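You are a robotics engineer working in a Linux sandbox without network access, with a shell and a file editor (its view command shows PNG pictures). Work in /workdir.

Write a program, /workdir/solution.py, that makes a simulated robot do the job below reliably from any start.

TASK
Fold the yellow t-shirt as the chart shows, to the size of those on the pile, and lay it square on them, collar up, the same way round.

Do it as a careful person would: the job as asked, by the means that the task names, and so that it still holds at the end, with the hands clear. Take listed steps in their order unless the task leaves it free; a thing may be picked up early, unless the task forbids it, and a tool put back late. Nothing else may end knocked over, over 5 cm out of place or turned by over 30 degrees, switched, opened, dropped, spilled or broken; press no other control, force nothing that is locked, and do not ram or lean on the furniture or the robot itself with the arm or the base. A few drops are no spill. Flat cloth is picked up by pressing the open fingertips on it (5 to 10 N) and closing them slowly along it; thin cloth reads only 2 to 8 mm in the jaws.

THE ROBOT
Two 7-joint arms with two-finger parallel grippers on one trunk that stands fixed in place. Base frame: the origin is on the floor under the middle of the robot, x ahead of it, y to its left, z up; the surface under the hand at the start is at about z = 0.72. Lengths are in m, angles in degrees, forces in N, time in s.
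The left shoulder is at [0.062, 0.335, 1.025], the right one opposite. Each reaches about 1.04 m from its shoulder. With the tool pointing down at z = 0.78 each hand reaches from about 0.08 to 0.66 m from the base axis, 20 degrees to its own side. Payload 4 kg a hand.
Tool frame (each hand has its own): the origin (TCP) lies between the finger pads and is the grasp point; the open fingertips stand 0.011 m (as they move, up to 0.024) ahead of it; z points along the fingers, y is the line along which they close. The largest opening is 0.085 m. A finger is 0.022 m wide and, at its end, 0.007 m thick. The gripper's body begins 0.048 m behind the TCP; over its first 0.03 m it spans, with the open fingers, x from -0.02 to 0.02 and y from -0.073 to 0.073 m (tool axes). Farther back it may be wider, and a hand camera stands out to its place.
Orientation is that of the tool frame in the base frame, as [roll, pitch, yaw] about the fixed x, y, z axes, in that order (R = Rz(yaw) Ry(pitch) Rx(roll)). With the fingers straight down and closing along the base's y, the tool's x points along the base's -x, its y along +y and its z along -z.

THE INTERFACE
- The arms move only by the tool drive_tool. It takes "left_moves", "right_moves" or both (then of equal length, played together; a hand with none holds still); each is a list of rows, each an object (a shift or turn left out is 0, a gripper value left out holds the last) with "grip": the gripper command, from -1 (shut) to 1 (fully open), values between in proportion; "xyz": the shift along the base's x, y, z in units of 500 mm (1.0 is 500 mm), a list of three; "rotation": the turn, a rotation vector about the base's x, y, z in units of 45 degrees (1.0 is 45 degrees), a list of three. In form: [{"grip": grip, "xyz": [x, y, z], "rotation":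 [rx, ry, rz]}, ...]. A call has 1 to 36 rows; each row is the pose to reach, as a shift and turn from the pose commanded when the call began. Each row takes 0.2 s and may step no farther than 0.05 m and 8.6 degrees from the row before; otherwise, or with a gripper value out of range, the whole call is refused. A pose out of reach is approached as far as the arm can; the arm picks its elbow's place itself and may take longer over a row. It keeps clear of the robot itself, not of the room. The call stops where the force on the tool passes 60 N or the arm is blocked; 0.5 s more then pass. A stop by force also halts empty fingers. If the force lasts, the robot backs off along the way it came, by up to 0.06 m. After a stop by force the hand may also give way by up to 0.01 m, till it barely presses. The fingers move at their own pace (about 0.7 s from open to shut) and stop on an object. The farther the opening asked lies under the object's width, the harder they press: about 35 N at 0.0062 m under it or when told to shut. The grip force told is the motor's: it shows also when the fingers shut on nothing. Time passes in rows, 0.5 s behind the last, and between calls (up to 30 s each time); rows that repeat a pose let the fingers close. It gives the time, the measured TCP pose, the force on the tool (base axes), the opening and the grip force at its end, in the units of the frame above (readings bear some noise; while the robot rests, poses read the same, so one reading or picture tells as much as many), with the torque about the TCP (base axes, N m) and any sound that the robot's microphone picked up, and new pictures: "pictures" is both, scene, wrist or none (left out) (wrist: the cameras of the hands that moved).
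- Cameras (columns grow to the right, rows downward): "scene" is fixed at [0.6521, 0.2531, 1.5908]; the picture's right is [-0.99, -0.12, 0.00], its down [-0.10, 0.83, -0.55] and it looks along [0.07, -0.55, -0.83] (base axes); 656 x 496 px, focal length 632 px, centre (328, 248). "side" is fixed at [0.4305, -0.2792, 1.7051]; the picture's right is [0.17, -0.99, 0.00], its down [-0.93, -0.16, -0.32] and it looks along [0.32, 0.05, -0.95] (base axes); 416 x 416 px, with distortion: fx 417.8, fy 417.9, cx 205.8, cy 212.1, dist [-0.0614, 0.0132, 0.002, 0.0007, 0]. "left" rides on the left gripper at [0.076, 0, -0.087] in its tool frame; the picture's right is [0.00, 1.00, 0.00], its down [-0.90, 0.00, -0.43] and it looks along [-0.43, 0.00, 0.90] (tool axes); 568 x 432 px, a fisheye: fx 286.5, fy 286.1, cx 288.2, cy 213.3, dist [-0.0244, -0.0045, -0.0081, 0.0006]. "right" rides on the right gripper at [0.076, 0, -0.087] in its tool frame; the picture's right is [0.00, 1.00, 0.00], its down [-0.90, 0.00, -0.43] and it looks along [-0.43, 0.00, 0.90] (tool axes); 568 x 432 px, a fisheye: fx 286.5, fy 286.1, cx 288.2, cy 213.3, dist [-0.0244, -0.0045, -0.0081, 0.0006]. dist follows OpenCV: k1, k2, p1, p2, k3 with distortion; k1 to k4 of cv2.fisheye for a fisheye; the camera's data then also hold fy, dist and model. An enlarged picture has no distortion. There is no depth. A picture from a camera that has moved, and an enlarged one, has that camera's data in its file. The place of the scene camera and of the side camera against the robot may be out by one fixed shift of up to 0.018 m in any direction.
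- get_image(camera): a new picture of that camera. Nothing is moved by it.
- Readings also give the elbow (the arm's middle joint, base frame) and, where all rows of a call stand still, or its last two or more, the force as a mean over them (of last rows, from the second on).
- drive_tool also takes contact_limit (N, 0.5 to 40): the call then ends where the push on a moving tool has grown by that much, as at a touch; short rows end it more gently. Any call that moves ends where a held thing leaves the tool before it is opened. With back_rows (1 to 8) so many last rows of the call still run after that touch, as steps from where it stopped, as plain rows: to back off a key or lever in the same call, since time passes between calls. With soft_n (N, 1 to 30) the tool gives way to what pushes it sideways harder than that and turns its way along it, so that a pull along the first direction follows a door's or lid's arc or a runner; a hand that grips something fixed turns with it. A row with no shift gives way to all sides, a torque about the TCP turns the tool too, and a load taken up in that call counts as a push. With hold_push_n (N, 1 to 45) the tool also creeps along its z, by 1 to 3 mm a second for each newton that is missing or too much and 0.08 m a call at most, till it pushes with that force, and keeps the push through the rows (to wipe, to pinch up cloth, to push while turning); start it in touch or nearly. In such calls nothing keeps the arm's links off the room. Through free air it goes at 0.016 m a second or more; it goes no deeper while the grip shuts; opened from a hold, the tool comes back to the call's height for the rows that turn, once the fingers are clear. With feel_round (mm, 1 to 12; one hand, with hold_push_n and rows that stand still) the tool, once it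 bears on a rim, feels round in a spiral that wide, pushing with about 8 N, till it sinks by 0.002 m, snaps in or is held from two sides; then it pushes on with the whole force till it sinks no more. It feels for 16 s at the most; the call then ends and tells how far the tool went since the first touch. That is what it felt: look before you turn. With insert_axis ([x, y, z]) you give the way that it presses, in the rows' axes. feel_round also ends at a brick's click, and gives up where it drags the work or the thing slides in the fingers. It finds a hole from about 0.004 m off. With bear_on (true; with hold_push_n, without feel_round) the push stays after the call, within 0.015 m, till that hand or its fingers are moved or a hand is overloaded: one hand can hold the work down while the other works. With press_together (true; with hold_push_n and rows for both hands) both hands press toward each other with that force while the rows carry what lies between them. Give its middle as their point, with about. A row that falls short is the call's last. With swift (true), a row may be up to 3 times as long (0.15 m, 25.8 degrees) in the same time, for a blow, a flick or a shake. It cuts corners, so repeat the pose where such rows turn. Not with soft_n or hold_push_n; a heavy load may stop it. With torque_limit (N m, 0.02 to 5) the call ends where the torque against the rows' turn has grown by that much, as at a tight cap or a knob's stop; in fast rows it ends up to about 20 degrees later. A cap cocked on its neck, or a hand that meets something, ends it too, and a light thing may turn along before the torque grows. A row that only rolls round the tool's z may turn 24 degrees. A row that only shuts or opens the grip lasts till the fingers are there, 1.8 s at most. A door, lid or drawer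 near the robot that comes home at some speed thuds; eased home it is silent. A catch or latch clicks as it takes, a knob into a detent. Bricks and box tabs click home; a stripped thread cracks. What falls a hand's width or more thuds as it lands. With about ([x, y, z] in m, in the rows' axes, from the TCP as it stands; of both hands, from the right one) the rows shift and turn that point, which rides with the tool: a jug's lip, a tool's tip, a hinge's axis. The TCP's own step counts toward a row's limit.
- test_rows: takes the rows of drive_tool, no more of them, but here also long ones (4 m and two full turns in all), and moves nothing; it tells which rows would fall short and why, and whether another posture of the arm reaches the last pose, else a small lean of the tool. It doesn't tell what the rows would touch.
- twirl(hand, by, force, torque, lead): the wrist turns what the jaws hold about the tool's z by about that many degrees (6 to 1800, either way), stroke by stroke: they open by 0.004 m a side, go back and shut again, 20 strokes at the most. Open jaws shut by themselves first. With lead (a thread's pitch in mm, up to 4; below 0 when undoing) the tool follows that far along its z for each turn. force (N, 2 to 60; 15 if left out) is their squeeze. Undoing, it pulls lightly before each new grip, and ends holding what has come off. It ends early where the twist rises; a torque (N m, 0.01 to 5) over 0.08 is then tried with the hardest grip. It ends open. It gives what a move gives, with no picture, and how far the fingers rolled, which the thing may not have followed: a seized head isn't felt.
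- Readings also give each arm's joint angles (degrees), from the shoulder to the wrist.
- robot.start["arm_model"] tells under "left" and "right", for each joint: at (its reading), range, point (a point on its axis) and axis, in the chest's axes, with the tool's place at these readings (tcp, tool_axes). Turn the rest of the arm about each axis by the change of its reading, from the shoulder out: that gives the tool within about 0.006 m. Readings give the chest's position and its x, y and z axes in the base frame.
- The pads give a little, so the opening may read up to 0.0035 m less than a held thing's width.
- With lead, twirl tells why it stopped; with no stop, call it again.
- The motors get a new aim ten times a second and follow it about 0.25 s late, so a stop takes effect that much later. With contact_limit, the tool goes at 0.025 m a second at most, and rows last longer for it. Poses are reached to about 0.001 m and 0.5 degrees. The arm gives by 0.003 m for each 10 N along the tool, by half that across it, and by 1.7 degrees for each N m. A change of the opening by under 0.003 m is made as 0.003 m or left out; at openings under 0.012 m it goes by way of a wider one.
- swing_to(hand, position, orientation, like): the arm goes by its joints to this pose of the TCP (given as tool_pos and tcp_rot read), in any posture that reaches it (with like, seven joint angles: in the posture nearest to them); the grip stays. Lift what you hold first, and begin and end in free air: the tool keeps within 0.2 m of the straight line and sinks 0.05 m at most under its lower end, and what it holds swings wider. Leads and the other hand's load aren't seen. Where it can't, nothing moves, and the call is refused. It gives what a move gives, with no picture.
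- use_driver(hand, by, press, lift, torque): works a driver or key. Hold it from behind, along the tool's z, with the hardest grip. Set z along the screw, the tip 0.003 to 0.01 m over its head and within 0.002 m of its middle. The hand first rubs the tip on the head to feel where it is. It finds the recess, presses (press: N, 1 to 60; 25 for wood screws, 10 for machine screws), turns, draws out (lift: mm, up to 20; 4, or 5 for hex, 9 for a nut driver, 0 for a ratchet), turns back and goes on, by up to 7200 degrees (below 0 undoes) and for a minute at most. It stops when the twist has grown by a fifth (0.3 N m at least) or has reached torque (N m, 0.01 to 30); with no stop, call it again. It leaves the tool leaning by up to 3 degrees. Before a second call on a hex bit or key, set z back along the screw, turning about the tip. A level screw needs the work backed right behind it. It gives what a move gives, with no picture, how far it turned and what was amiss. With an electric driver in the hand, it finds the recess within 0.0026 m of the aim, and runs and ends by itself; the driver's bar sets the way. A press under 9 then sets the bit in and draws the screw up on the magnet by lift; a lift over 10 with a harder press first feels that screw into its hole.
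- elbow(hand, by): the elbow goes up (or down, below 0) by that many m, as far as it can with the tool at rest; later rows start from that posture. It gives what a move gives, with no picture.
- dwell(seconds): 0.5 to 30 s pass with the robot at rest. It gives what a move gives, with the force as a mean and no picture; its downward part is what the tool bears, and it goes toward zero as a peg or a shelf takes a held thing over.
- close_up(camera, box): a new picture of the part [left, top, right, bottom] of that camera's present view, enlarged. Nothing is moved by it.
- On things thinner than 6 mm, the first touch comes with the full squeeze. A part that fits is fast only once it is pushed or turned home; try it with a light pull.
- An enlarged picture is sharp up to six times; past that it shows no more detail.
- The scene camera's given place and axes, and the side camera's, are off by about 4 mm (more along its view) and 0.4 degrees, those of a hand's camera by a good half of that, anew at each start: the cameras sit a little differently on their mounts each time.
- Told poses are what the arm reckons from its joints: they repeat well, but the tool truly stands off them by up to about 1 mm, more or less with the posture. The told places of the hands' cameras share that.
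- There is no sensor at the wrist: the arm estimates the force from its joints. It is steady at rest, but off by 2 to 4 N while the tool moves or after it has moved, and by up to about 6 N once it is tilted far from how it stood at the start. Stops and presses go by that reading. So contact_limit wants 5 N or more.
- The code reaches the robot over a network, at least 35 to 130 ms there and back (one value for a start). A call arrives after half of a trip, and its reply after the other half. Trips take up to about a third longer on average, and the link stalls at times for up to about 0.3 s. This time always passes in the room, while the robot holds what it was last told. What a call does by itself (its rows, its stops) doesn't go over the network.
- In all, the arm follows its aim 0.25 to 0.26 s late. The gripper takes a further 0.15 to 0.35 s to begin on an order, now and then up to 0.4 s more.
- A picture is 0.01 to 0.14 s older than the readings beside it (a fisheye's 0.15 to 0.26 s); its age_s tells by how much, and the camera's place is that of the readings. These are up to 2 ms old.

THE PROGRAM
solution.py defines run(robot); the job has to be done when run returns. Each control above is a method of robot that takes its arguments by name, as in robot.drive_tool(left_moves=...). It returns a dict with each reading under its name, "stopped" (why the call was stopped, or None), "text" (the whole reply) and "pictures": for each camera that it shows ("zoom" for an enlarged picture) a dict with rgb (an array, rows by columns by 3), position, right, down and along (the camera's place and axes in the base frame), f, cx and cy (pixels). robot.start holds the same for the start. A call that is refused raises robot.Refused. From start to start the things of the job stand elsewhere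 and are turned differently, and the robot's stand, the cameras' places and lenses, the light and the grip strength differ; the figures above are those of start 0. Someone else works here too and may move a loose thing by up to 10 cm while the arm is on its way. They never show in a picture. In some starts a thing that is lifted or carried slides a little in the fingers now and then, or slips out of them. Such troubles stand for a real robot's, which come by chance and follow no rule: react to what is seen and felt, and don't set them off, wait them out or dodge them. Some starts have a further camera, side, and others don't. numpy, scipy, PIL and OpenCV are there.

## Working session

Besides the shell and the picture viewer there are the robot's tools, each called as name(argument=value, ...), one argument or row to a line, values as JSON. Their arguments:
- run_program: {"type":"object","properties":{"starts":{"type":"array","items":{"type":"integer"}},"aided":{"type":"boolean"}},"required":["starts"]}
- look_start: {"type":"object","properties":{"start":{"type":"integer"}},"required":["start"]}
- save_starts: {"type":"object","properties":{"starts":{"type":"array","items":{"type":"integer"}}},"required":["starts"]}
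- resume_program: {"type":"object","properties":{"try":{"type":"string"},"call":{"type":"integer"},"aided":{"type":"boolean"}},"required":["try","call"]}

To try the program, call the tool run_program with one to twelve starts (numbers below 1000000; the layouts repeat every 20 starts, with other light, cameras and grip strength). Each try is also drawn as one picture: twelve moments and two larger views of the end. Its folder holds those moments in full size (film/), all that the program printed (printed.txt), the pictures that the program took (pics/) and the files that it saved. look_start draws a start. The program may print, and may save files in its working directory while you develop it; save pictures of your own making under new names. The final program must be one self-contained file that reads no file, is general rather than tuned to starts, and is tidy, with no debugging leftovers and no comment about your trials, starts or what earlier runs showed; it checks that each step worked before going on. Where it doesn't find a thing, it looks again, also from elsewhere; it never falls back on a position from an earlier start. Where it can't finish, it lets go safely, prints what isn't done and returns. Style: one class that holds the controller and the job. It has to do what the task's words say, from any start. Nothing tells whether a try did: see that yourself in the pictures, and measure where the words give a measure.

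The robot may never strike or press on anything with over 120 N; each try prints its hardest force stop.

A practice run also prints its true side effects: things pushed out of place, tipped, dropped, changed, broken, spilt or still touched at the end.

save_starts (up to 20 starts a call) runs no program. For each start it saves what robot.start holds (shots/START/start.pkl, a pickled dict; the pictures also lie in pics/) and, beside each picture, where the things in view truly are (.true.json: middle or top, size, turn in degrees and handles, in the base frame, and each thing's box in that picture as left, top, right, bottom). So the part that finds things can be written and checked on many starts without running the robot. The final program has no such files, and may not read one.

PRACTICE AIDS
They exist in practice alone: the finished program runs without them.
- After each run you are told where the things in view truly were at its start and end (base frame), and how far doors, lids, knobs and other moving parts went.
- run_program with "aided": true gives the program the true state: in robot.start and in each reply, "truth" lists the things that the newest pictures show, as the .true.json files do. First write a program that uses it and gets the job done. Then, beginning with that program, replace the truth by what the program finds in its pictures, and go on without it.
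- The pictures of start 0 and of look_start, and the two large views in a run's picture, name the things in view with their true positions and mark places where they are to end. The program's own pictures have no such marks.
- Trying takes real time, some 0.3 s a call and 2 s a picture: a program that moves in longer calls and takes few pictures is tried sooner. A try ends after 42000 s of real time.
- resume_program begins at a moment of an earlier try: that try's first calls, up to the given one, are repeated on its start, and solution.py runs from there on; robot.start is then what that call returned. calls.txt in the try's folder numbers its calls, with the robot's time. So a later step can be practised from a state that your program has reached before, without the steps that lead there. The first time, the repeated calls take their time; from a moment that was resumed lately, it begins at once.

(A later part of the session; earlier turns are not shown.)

```bash
cd /workdir; cat runs/011_start1/log.txt | cut -c1-260; ls runs/011_start1 runs/011_start1/pics runs/011_start1/film; cat dev/lib.py dev/seq.py dev/mont.py
```

```text
swing 22s t=8 left True (46,4,-3,97,0,54,0) (.082,.315,1.445) 
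swing 22s t=16 right True (-32,4,-7,96,1,54,-1) (.081,-.349,1.445) 
survey 3r 3s t=18 L(.455,-.117,1.097) F(-2,0,-1) w85.2 J(41,11,-8,101,4,23,-4) e0.28 R(.599,-.586,1.098) F(0,2,0) w85.2 J(-31,11,-6,101,2,23,-2) e-0.37
PILE (.397,-.536,-28.152) EDGE (.431,-.241,-44.594) LANE (.570,-.295,12.000) 0.49671537243577396 SHIRT (.614,-.240)
look_from 11r 10s t=22 R(.467,-.271,1.051) F(1,-2,1) w85.2 J(-17,-1,-23,109,-4,50,8) e-0.33 L(.596,.271,1.039) F(-1,1,1) w85.2 J(11,24,8,76,-4,70,3) e0.30
TRUTH heap open 0.24 top 0.793 own ['(.047,.027)', '(.079,.085)', '(.100,.122)', '(.014,-.049)'] neck (.143,.104)
pinch 14r 36s t=27 L(.667,-.140,.753) F(-2,2,2) w40.4 J(40,69,4,40,-1,57,-11) e0.08 R(.595,-.356,.753) F(2,-0,1) w40.8 J(-14,45,-15,99,16,29,3) e-0.41
pinch 9r 131s t=30 L(.667,-.142,.727) F(-2,2,3) w4.8 J(40,70,3,42,-1,54,-10) e0.08 R(.595,-.355,.725) F(0,1,6) w4.4 J(-13,48,-13,99,16,25,3) e-0.40
hold_up 15r 131s t=34 L(.793,-.140,1.212) F(-6,4,-2) w4.4 J(50,48,24,30,14,52,-37) e0.09 R(.836,-.346,1.210) F(0,0,-0) w4.4 J(-24,47,-42,27,3,72,36) e-0.46
hold_up 3r 76s t=36 L(.786,-.113,1.211) F(-5,2,-1) w4.4 J(47,46,21,30,12,56,-32) e0.11 R(.842,-.373,1.210) F(1,1,-0) w4.4 J(-28,48,-44,29,1,69,40) e-0.48
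  !! ['(.773,-.047,1.208)', '(.856,-.439,1.209)'] stopped in row 2 (left hand): the force on the tool changed by as much as was asked; the commanded pose now lies on the row's line, as far along as the tool got | left joints allow a turn about the tool's z of:
lay_down 31r 243s t=44 L(.539,-.173,.780) F(-1,2,-0) w28.0 J(74,57,33,78,-9,30,-44) e-0.01 R(.589,-.419,.779) F(1,-1,0) w28.4 J(-41,45,-31,105,11,20,42) e-0.53
look_from 15r 12s t=49 R(.606,-.287,1.141) F(2,-0,1) w84.8 J(-17,18,-29,73,8,69,2) e-0.37 L(.598,.391,1.040) F(-1,0,0) w84.8 J(13,26,32,76,-15,72,12) e0.29
TRUTH H open 0.66 top 0.759 own ['(.253,-.166)', '(.335,.038)', '(.172,.158)', '(.045,-.127)'] neck (.053,.111)
pinch 16r 40s t=54 L(.684,-.092,.752) F(-1,-0,1) w39.6 J(39,71,18,36,-17,65,-1) e0.08 R(.611,-.417,.752) F(1,0,2) w40.4 J(-23,47,-18,94,18,31,9) e-0.45
pinch 9r 114s t=56 L(.682,-.095,.726) F(-2,0,4) w3.2 J(40,71,17,39,-17,61,-0) e0.08 R(.611,-.417,.724) F(1,1,4) w4.0 J(-21,50,-16,94,18,29,8) e-0.45
hold_up 15r 142s t=60 L(.782,-.089,1.210) F(-4,2,-3) w3.2 J(48,46,36,29,-6,61,-25) e0.11 R(.848,-.398,1.211) F(-1,-1,0) w4.0 J(-28,50,-46,24,3,72,41) e-0.49
hold_up 2r 110s t=63 L(.770,-.042,1.209) F(-3,1,-1) w3.2 J(46,42,36,32,-10,65,-19) e0.13 R(.857,-.444,1.210) F(0,2,-0) w4.0 J(-35,53,-50,26,-2,68,48) e-0.53
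  !! ['(.765,-.008,1.208)', '(.864,-.478,1.210)'] stopped in row 2 (left hand): the force on the tool changed by as much as was asked; the commanded pose now lies on the row's line, as far along as the tool got | left joints allow a turn about the tool's z of:
HALF 0.198
lay_down 31r 207s t=70 L(.415,-.125,.780) F(-1,2,0) w28.4 J(85,48,36,98,-14,26,-43) e0.02 R(.496,-.514,.779) F(2,2,1) w28.0 J(-61,43,-36,112,11,22,57) e-0.58
look_from 15r 31s t=74 R(.605,-.288,1.141) F(3,-0,-0) w85.2 J(-20,19,-34,72,11,70,-0) e-0.38 L(.598,.394,1.040) F(-1,0,1) w85.2 J(18,27,40,76,-20,73,16) e0.28
TRUTH N open 0.8 top 0.758 own ['(.203,-.188)', '(.251,.121)', '(-.021,.149)', '(-.104,-.199)'] neck (-.132,.029)
pinch 17r 12s t=79 L(.780,-.129,.755) F(-3,2,-0) w40.4 J(46,74,33,38,-26,44,-14) e0.04 R(.803,-.425,.753) F(2,1,0) w40.0 J(-17,71,-27,38,22,63,27) e-0.45
pinch 9r 44s t=82 L(.779,-.132,.727) F(-2,1,1) w2.0 J(45,76,32,39,-26,41,-14) e0.04 R(.803,-.423,.725) F(-1,2,5) w2.8 J(-18,74,-27,39,21,61,27) e-0.46
hold_up 14r 77s t=86 L(.786,-.108,1.211) F(-3,3,-1) w2.0 J(51,49,48,26,-16,61,-24) e0.08 R(.844,-.378,1.210) F(-0,1,-0) w2.8 J(-26,50,-48,23,7,74,38) e-0.48
hold_up 1r 42s t=88 L(.779,-.088,1.210) F(-4,-1,-2) w2.0 J(50,47,46,27,-17,64,-21) e0.10 R(.848,-.396,1.209) F(1,5,0) w2.8 J(-30,51,-50,26,5,70,42) e-0.50
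  !! ['(.779,-.077,1.208)', '(.850,-.409,1.209)'] stopped in row 1 (right hand): the force on the tool changed by as much as was asked; the commanded pose now lies on the row's line, as far along as the tool got | left joints allow a turn about the tool's z of
HALF 0.150
lay_down 30r 160s t=95 L(.514,-.151,.806) F(-2,2,-0) w28.0 J(85,57,52,86,-35,32,-24) e-0.02 R(.575,-.450,.805) F(2,1,-0) w28.0 J(-53,45,-41,106,18,22,41) e-0.57
look_from 15r 22s t=99 R(.605,-.291,1.141) F(0,-1,1) w84.8 J(-24,20,-40,72,13,70,-2) e-0.39 L(.598,.394,1.040) F(1,2,-1) w84.8 J(24,30,53,76,-27,75,21) e0.25
TRUTH F open 0.82 top 0.755 own ['(.014,-.174)', '(.045,.114)', '(.295,.184)', '(.308,-.201)'] neck (.368,.019)
FIT (-.069,-.021) 5.862501791716788 rms 0.0078
pinch 15r 15s t=104 L(.808,-.030,.756) F(-2,2,1) w40.0 J(42,75,45,40,-40,51,-9) e0.06 R(.896,-.434,.758) F(1,0,1) w40.4 J(-28,80,-47,36,20,46,49) e-0.53
pinch 9r 50s t=106 L(.806,-.034,.728) F(-2,2,4) w3.2 J(42,77,44,40,-41,48,-8) e0.06 R(.898,-.431,.728) F(-0,1,3) w3.2 J(-28,83,-47,35,19,44,51) e-0.54
hold_up 14r 107s t=111 L(.774,-.051,1.209) F(-4,3,-2) w3.2 J(51,46,56,32,-28,66,-14) e0.10 R(.856,-.434,1.211) F(1,1,-1) w2.8 J(-33,54,-56,22,8,71,44) e-0.52
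hold_up 1r 63s t=113 L(.767,-.022,1.207) F(-2,-0,-1) w3.2 J(49,44,56,35,-31,68,-10) e0.11 R(.863,-.464,1.210) F(1,4,-0) w3.2 J(-37,56,-59,24,5,67,49) e-0.55
  !! ['(.765,-.008,1.208)', '(.864,-.478,1.210)'] stopped in row 1 (left hand): the force on the tool changed by as much as was asked; the commanded pose now lies on the row's line, as far along as the tool got | left joints allow a turn about the tool's z of:
HALF 0.218
lay_down 31r 187s t=121 L(.411,-.105,.781) F(-2,3,-0) w28.0 J(91,51,49,100,-37,31,-22) e0.00 R(.501,-.534,.780) F(1,1,1) w28.0 J(-67,47,-42,109,18,24,54) e-0.61
look_from 14r 35s t=124 R(.606,-.288,1.140) F(0,0,-1) w84.8 J(-25,20,-42,72,14,71,-2) e-0.40 L(.597,.395,1.041) F(-0,2,1) w85.2 J(26,31,57,76,-29,77,22) e0.24
TRUTH S open 0.69 top 0.747 own ['(.184,-.175)', '(.209,.138)', '(-.063,.143)', '(-.088,-.226)'] neck (-.009,.020)
pinch 16r 10s t=129 L(.735,-.123,.756) F(-0,2,-1) w40.4 J(49,75,46,36,-39,58,-14) e0.03 R(.775,-.421,.753) F(2,0,1) w39.6 J(-20,70,-35,45,30,64,25) e-0.47
pinch 9r 37s t=132 L(.734,-.127,.726) F(-2,-1,2) w3.6 J(49,77,44,37,-40,54,-13) e0.02 R(.775,-.418,.724) F(0,3,3) w3.6 J(-21,72,-35,46,30,60,25) e-0.48
hold_up 14r 66s t=135 L(.786,-.105,1.210) F(-3,4,-1) w3.6 J(53,51,61,27,-29,62,-20) e0.07 R(.843,-.380,1.210) F(2,1,0) w3.6 J(-28,51,-54,24,13,73,37) e-0.49
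hold_up 1r 31s t=137 L(.781,-.096,1.210) F(-3,-2,-2) w3.6 J(53,49,60,29,-30,63,-19) e0.08 R(.846,-.391,1.210) F(0,3,-0) w3.6 J(-30,51,-55,26,11,71,39) e-0.50
  !! ['(.779,-.077,1.208)', '(.850,-.409,1.209)'] stopped in row 1 (left hand): the force on the tool changed by as much as was asked; the commanded pose now lies on the row's line, as far along as the tool got | left joints allow a turn about the tool's z of:
HALF 0.143
lay_down 30r 161s t=145 L(.515,-.159,.805) F(-2,1,0) w28.4 J(91,66,68,84,-56,43,-11) e-0.06 R(.573,-.442,.804) F(2,0,-0) w27.6 J(-51,45,-42,106,23,24,34) e-0.56
look_from 15r 12s t=149 R(.606,-.290,1.140) F(1,0,-1) w84.8 J(-26,20,-43,72,15,71,-3) e-0.40 L(.598,.394,1.040) F(-0,0,-0) w85.2 J(31,37,71,76,-39,81,30) e0.21
TRUTH F open 0.8 top 0.756 own ['(.032,-.149)', '(.021,.154)', '(.251,.184)', '(.279,-.184)'] neck (.376,.010)
FIT (-.063,.003) 1.878143213011601 rms 0.0051
SLEEVE -1 0.3044085382723805 0.20748044128830906
pinch 13r 9s t=152 R(.852,-.433,.753) F(1,1,1) w40.4 J(-19,74,-33,37,28,55,15) e-0.47 L(.583,.470,1.039) F(1,0,-0) w85.2 J(23,37,72,76,-40,81,30) e0.24
pinch 9r 32s t=155 R(.848,-.415,.726) F(1,-1,4) w2.4 J(-18,74,-32,42,28,50,12) e-0.46
carry_over 10r 61s t=158 R(.800,-.220,.734) F(-0,1,0) w2.4 J(0,72,-28,40,29,62,-5) e-0.34
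carry_over 6r 31s t=160 R(.788,-.175,.774) F(1,1,1) w28.0 J(4,69,-28,40,28,65,-9) e-0.31
look_from 11r 16s t=164 R(.606,-.287,1.140) F(1,-1,0) w85.2 J(-25,20,-41,72,14,70,-2) e-0.40 L(.597,.396,1.039) F(-0,1,1) w85.2 J(31,37,71,76,-38,81,29) e0.21
TRUTH s-1 open 0.62 top 0.756 own ['(.075,-.115)', '(.021,.153)', '(.251,.184)', '(.244,.024)'] neck (.377,.011)
EDGES ['(0,161,153,153,154,153,151,176,172,138)', '(0,103,140,108,81,80,81,81,81,85)']
HEMCORNER -1 0.10379675097362204 0.14011548998291956
pinch 11r 7s t=167 R(.640,-.413,.750) F(2,1,1) w40.4 J(-22,57,-28,74,28,56,3) e-0.47 L(.597,.266,1.039) F(1,1,0) w85.2 J(44,36,69,77,-37,80,28) e0.16
pinch 9r 35s t=169 R(.638,-.399,.724) F(0,-1,7) w2.8 J(-20,59,-27,76,29,52,1) e-0.46
carry_over 7r 40s t=171 R(.622,-.334,.734) F(1,0,4) w2.8 J(-15,56,-27,80,29,50,-6) e-0.42
carry_over 6r 36s t=173 R(.609,-.287,.772) F(2,0,0) w27.6 J(-11,51,-27,82,27,53,-10) e-0.40
look_from 10r 23s t=177 R(.607,-.287,1.140) F(-0,-0,1) w85.2 J(-24,20,-39,72,13,70,-1) e-0.39 L(.597,.394,1.039) F(-1,1,0) w85.2 J(31,36,70,76,-38,81,29) e0.21
TRUTH h-1 open 0.59 top 0.759 own ['(.069,-.001)', '(.040,.177)', '(.250,.185)', '(.246,.026)'] neck (.375,.007)
EDGES ['(0,157,178,172,169,165,161,177,174,140)', '(0,43,63,66,63,70,75,79,81,87)']
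SLEEVE 1 0.2939960112410424 0.17666374093175097
pinch 13r 11s t=180 R(.752,-.067,.752) F(2,1,1) w40.4 J(14,71,-26,38,28,67,-17) e-0.24 L(.541,.578,1.039) F(1,1,-0) w85.2 J(11,37,73,76,-40,82,30) e0.29
pinch 9r 46s t=183 R(.756,-.082,.724) F(0,2,5) w3.2 J(13,73,-25,38,28,64,-17) e-0.25
carry_over 7r 53s t=185 R(.789,-.217,.734) F(1,2,3) w2.8 J(-0,71,-28,44,29,61,-7) e-0.34
carry_over 6r 48s t=187 R(.800,-.263,.774) F(1,-0,1) w28.0 J(-4,69,-29,40,28,66,-1) e-0.36
look_from 11r 20s t=190 R(.606,-.287,1.140) F(1,1,2) w84.8 J(-24,20,-41,72,14,70,-2) e-0.39 L(.598,.395,1.039) F(-1,2,-1) w85.2 J(31,36,70,76,-38,81,29) e0.21
TRUTH s+1 open 0.45 top 0.768 own ['(.071,-.006)', '(.104,.146)', '(.206,.045)', '(.243,-.013)'] neck (.375,-.012)
EDGES ['(0,74,126,162,125,85,68,64,68,72)', '(0,43,67,71,75,84,93,100,110,114)']
HEMCORNER 1 0.12161636017736743 0.1456680209892037
pinch 12r 13s t=195 R(.591,-.139,.751) F(-0,0,0) w39.6 J(4,55,-29,79,30,54,-27) e-0.31 L(.567,.521,1.040) F(0,1,-1) w85.2 J(18,37,73,76,-40,82,30) e0.26
pinch 9r 43s t=197 R(.596,-.152,.724) F(1,2,6) w2.0 J(4,57,-28,80,31,50,-26) e-0.31
carry_over 7r 38s t=199 R(.614,-.230,.733) F(2,1,1) w2.0 J(-6,57,-30,80,32,52,-19) e-0.37
carry_over 6r 50s t=202 R(.626,-.275,.772) F(2,1,2) w28.0 J(-11,54,-31,78,30,56,-13) e-0.40
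look_from 10r 11s t=204 R(.605,-.287,1.141) F(0,0,-0) w85.2 J(-26,20,-43,72,14,70,-2) e-0.40 L(.598,.395,1.039) F(0,3,0) w85.2 J(31,36,70,76,-38,81,29) e0.21
TRUTH h+1 open 0.41 top 0.773 own ['(.075,-.010)', '(.104,.031)', '(.205,.045)', '(.243,-.012)'] neck (.375,-.012)
EDGES ['(0,64,79,84,88,72,69,64,68,72)', '(0,45,69,73,75,87,95,102,110,114)']
STRIP (.502,-.284,7.012) 0.0541475712921101 0.4444892807717855
pinch 15r 13s t=209 R(.561,-.277,.753) F(1,-0,2) w45.2 J(-2,43,-12,101,16,31,-102) e-0.34 L(.601,.320,1.039) F(1,2,0) w85.2 J(39,36,69,76,-37,80,28) e0.18
pinch 11r 59s t=212 R(.581,-.274,.724) F(-2,0,5) w2.0 J(-1,48,-11,98,16,29,-102) e-0.34
carry_over 12r 73s t=215 R(.839,-.243,.746) F(0,1,1) w2.0 J(2,63,-10,60,16,32,-98) e-0.33
carry_over 6r 50s t=217 R(.885,-.237,.790) F(1,1,-0) w28.0 J(3,68,-12,41,14,46,-95) e-0.32
look_from 13r 24s t=221 R(.606,-.287,1.140) F(0,1,0) w85.2 J(-28,21,-47,72,17,70,-4) e-0.41 L(.597,.395,1.039) F(-0,0,-0) w85.2 J(31,36,70,76,-38,80,29) e0.21
TRUTH hem open 0.29 top 0.778 own ['(.185,-.016)', '(.168,.050)', '(.208,.044)', '(.244,-.010)'] neck (.375,-.012)
PACKET (.499,-.257,2.508) 0.20081939516059572 0.44544593512825814
look_from 10r 6s t=224 R(.298,-.475,1.017) F(2,2,1) w85.2 J(-57,-22,-14,132,-15,46,19) e-0.20 L(.551,.104,1.039) F(0,2,0) w85.2 J(62,35,67,76,-35,79,28) e0.12
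PILE (.337,-.543,-20.482) 0.5654911
pinch 15r 20s t=229 R(.706,-.248,.758) F(2,1,2) w59.2 J(-10,58,-34,77,45,44,-126) e-0.39 L(.566,.525,1.039) F(-1,-0,0) w85.2 J(17,37,72,76,-40,82,30) e0.26
pinch 11r 62s t=232 R(.731,-.246,.724) F(-1,0,3) w4.4 J(-8,62,-33,72,45,43,-124) e-0.39
turn_onto_pile 34r 163s t=240 R(.463,-.590,1.004) F(2,1,2) w4.0 J(-90,43,-95,100,54,68,57) e-0.61 L(.541,.579,1.039) F(-1,0,0) w85.2 J(11,38,73,76,-40,82,31) e0.29
turn_onto_pile 20r 101s t=244 R(.211,-.496,.814) F(2,-0,-1) w28.0 J(-100,46,-84,138,57,58,45) e-0.62
look_from 15r 14s t=248 R(.245,-.472,1.019) F(1,1,-1) w85.2 J(-164,34,-154,134,32,58,-42) e-0.38 L(.550,.103,1.040) F(-0,1,1) w85.2 J(62,35,67,76,-36,80,28) e0.12
TRUTH end open 0.34 top 0.816 own ['(-.264,-.214)', '(-.299,-.310)', '(-.208,-.329)', '(-.114,-.168)'] neck (-.214,-.248)
runs/011_start1:
calls.txt
film
film.png
log.txt
notes.pkl
pics
printed.txt
solution.py

runs/011_start1/film:
00_0s.png
01_22s.png
02_36s.png
03_60s.png
04_79s.png
05_104s.png
06_121s.png
07_145s.png
08_164s.png
09_195s.png
10_221s.png
11_248s.png

runs/011_start1/pics:
000_left.json
000_left.png
000_right.json
000_right.png
000_scene.json
000_scene.png
000_side.json
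000_side.png
005_left.json
005_left.png
006_right.json
006_right.png
008_left.json
008_left.png
009_right.json
009_right.png
012_right.json
012_right.png
013_zoom.json
013_zoom.png
023_right.json
023_right.png
024_zoom.json
024_zoom.png
034_right.json
034_right.png
035_zoom.json
035_zoom.png
045_right.json
045_right.png
046_zoom.json
046_zoom.png
056_right.json
056_right.png
057_zoom.json
057_zoom.png
067_right.json
067_right.png
068_zoom.json
068_zoom.png
076_right.json
076_right.png
077_zoom.json
077_zoom.png
084_right.json
084_right.png
085_zoom.json
085_zoom.png
092_right.json
092_right.png
093_zoom.json
093_zoom.png
100_right.json
100_right.png
101_zoom.json
101_zoom.png
109_right.json
109_right.png
110_zoom.json
110_zoom.png
112_right.json
112_right.png
117_scene.json
117_scene.png
120_right.json
120_right.png
121_zoom.json
121_zoom.png
import glob,json,pickle,sys,time,re,os
for f in sorted(glob.glob('/workdir/src/[0-8]*.py')): pass
exec(''.join(open(f).read() for f in sorted(glob.glob('/workdir/src/[0-8]*.py'))))
sys.path.insert(0,'/workdir/dev')
from mont import mont
np.set_printoptions(suppress=True,linewidth=200,precision=3)
def load(f):
    j=json.load(open(f.replace('.png','.json'))); j['rgb']=cv2.imread(f)[:,:,::-1].copy()
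    for k in('position','right','down','along'): j[k]=np.array(j[k])
    return j
def rgbview(p,centre,half,res,height=0.002):
    o=np.asarray(centre,float)-half; st=np.arange(round(2*half/res)+1)*res
    x,y=np.meshgrid(o[0]+st,o[1]+st,indexing='ij'); c,r,seen=project(p,np.dstack([x,y,np.full_like(x,TABLE_Z+height)]))
    return cv2.remap(p['rgb'][:,:,::-1].copy(),c.astype('f4'),r.astype('f4'),cv2.INTER_CUBIC)
def poly(im,view,pts,col,closed=True,th=1):
    cv2.polylines(im,[np.round(16*(np.asarray(pts)-view.origin)/view.res).astype(np.int32)[:,::-1].copy()],closed,col,th,cv2.LINE_AA,4)
def upright(im): return im[::-1,::-1].copy()
def bare():
    d=ShirtFolder.__new__(ShirtFolder); return d
import sys; sys.path.insert(0,'/workdir/dev')
from lib import *
def laneview(p,L,res=0.0018,s0=-0.12,s1=0.50,half=0.29,height=0.006):
    s=np.arange(s1,s0,-res); t=np.arange(half,-half,-res); S,T=np.meshgrid(s,t,indexing='ij'); P=place(L,S,T)
    c,r,seen=project(p,np.dstack([P,np.full(S.shape,TABLE_Z+height)]))
    im=cv2.remap(p['rgb'][:,:,::-1].copy(),c.astype('f4'),r.astype('f4'),cv2.INTER_CUBIC)
    px=lambda q:(int(round((half-local(L,q)[1])/res)),int(round((s1-local(L,q)[0])/res)))
    return im,px
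if __name__=='__main__':
    run=sys.argv[1]; rows=[]
    for n in sys.argv[2:]:
        D=f'/workdir/runs/{run}_start{n}'; L,notes=pickle.load(open(D+'/notes.pkl','rb'))
        F=sorted(f for f in glob.glob(D+'/pics/*.png') if '000_' not in f and 'zoom' not in f)[4:]; ims=[]
        for i,f in enumerate(F[:7]):
            if i==0 and len(F)>1 and '-all' not in sys.argv: continue
            im,px=laneview(load(f),L); im=np.clip(im*1.25,0,255).astype('u1')
            if i<len(notes):
                for q in notes[i][1:]: cv2.circle(im,px(q),4,(0,0,255),1)
            cv2.putText(im,f'{n} after {notes[i-1][0]}',(3,14),0,0.5,(0,0,0),1); ims.append(im)
        while len(ims)<6: ims.append(ims[0]*0)
        rows.append(np.hstack(ims[:6]))
    cv2.imwrite('/tmp/a.png',np.vstack(rows))
import sys,glob,cv2,numpy as np,os
def mont(files,out,cols=4,w=480,labels=None):
    ims=[]
    for i,f in enumerate(files):
        im=cv2.imread(f) if isinstance(f,str) else f
        h=int(w*0.78); s=min(w/im.shape[1],h/im.shape[0]); im=cv2.resize(im,None,fx=s,fy=s,interpolation=cv2.INTER_AREA if s<1 else cv2.INTER_CUBIC)
        c=np.zeros((h,w,3),np.uint8); c[:min(h,im.shape[0]),:min(w,im.shape[1])]=im[:h,:w]
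        t=labels[i] if labels else f.replace('runs/','').replace('/pics','').replace('.png','')
        cv2.putText(c,t,(3,14),0,0.45,(0,0,0),3); cv2.putText(c,t,(3,14),0,0.45,(255,255,255),1); ims.append(c)
    while len(ims)%cols: ims.append(np.zeros_like(ims[0]))
    cv2.imwrite(out,np.vstack([np.hstack(ims[i:i+cols]) for i in range(0,len(ims),cols)]))
if __name__=='__main__':
    mont(sys.argv[4:],sys.argv[1],int(sys.argv[2]),int(sys.argv[3]))
```

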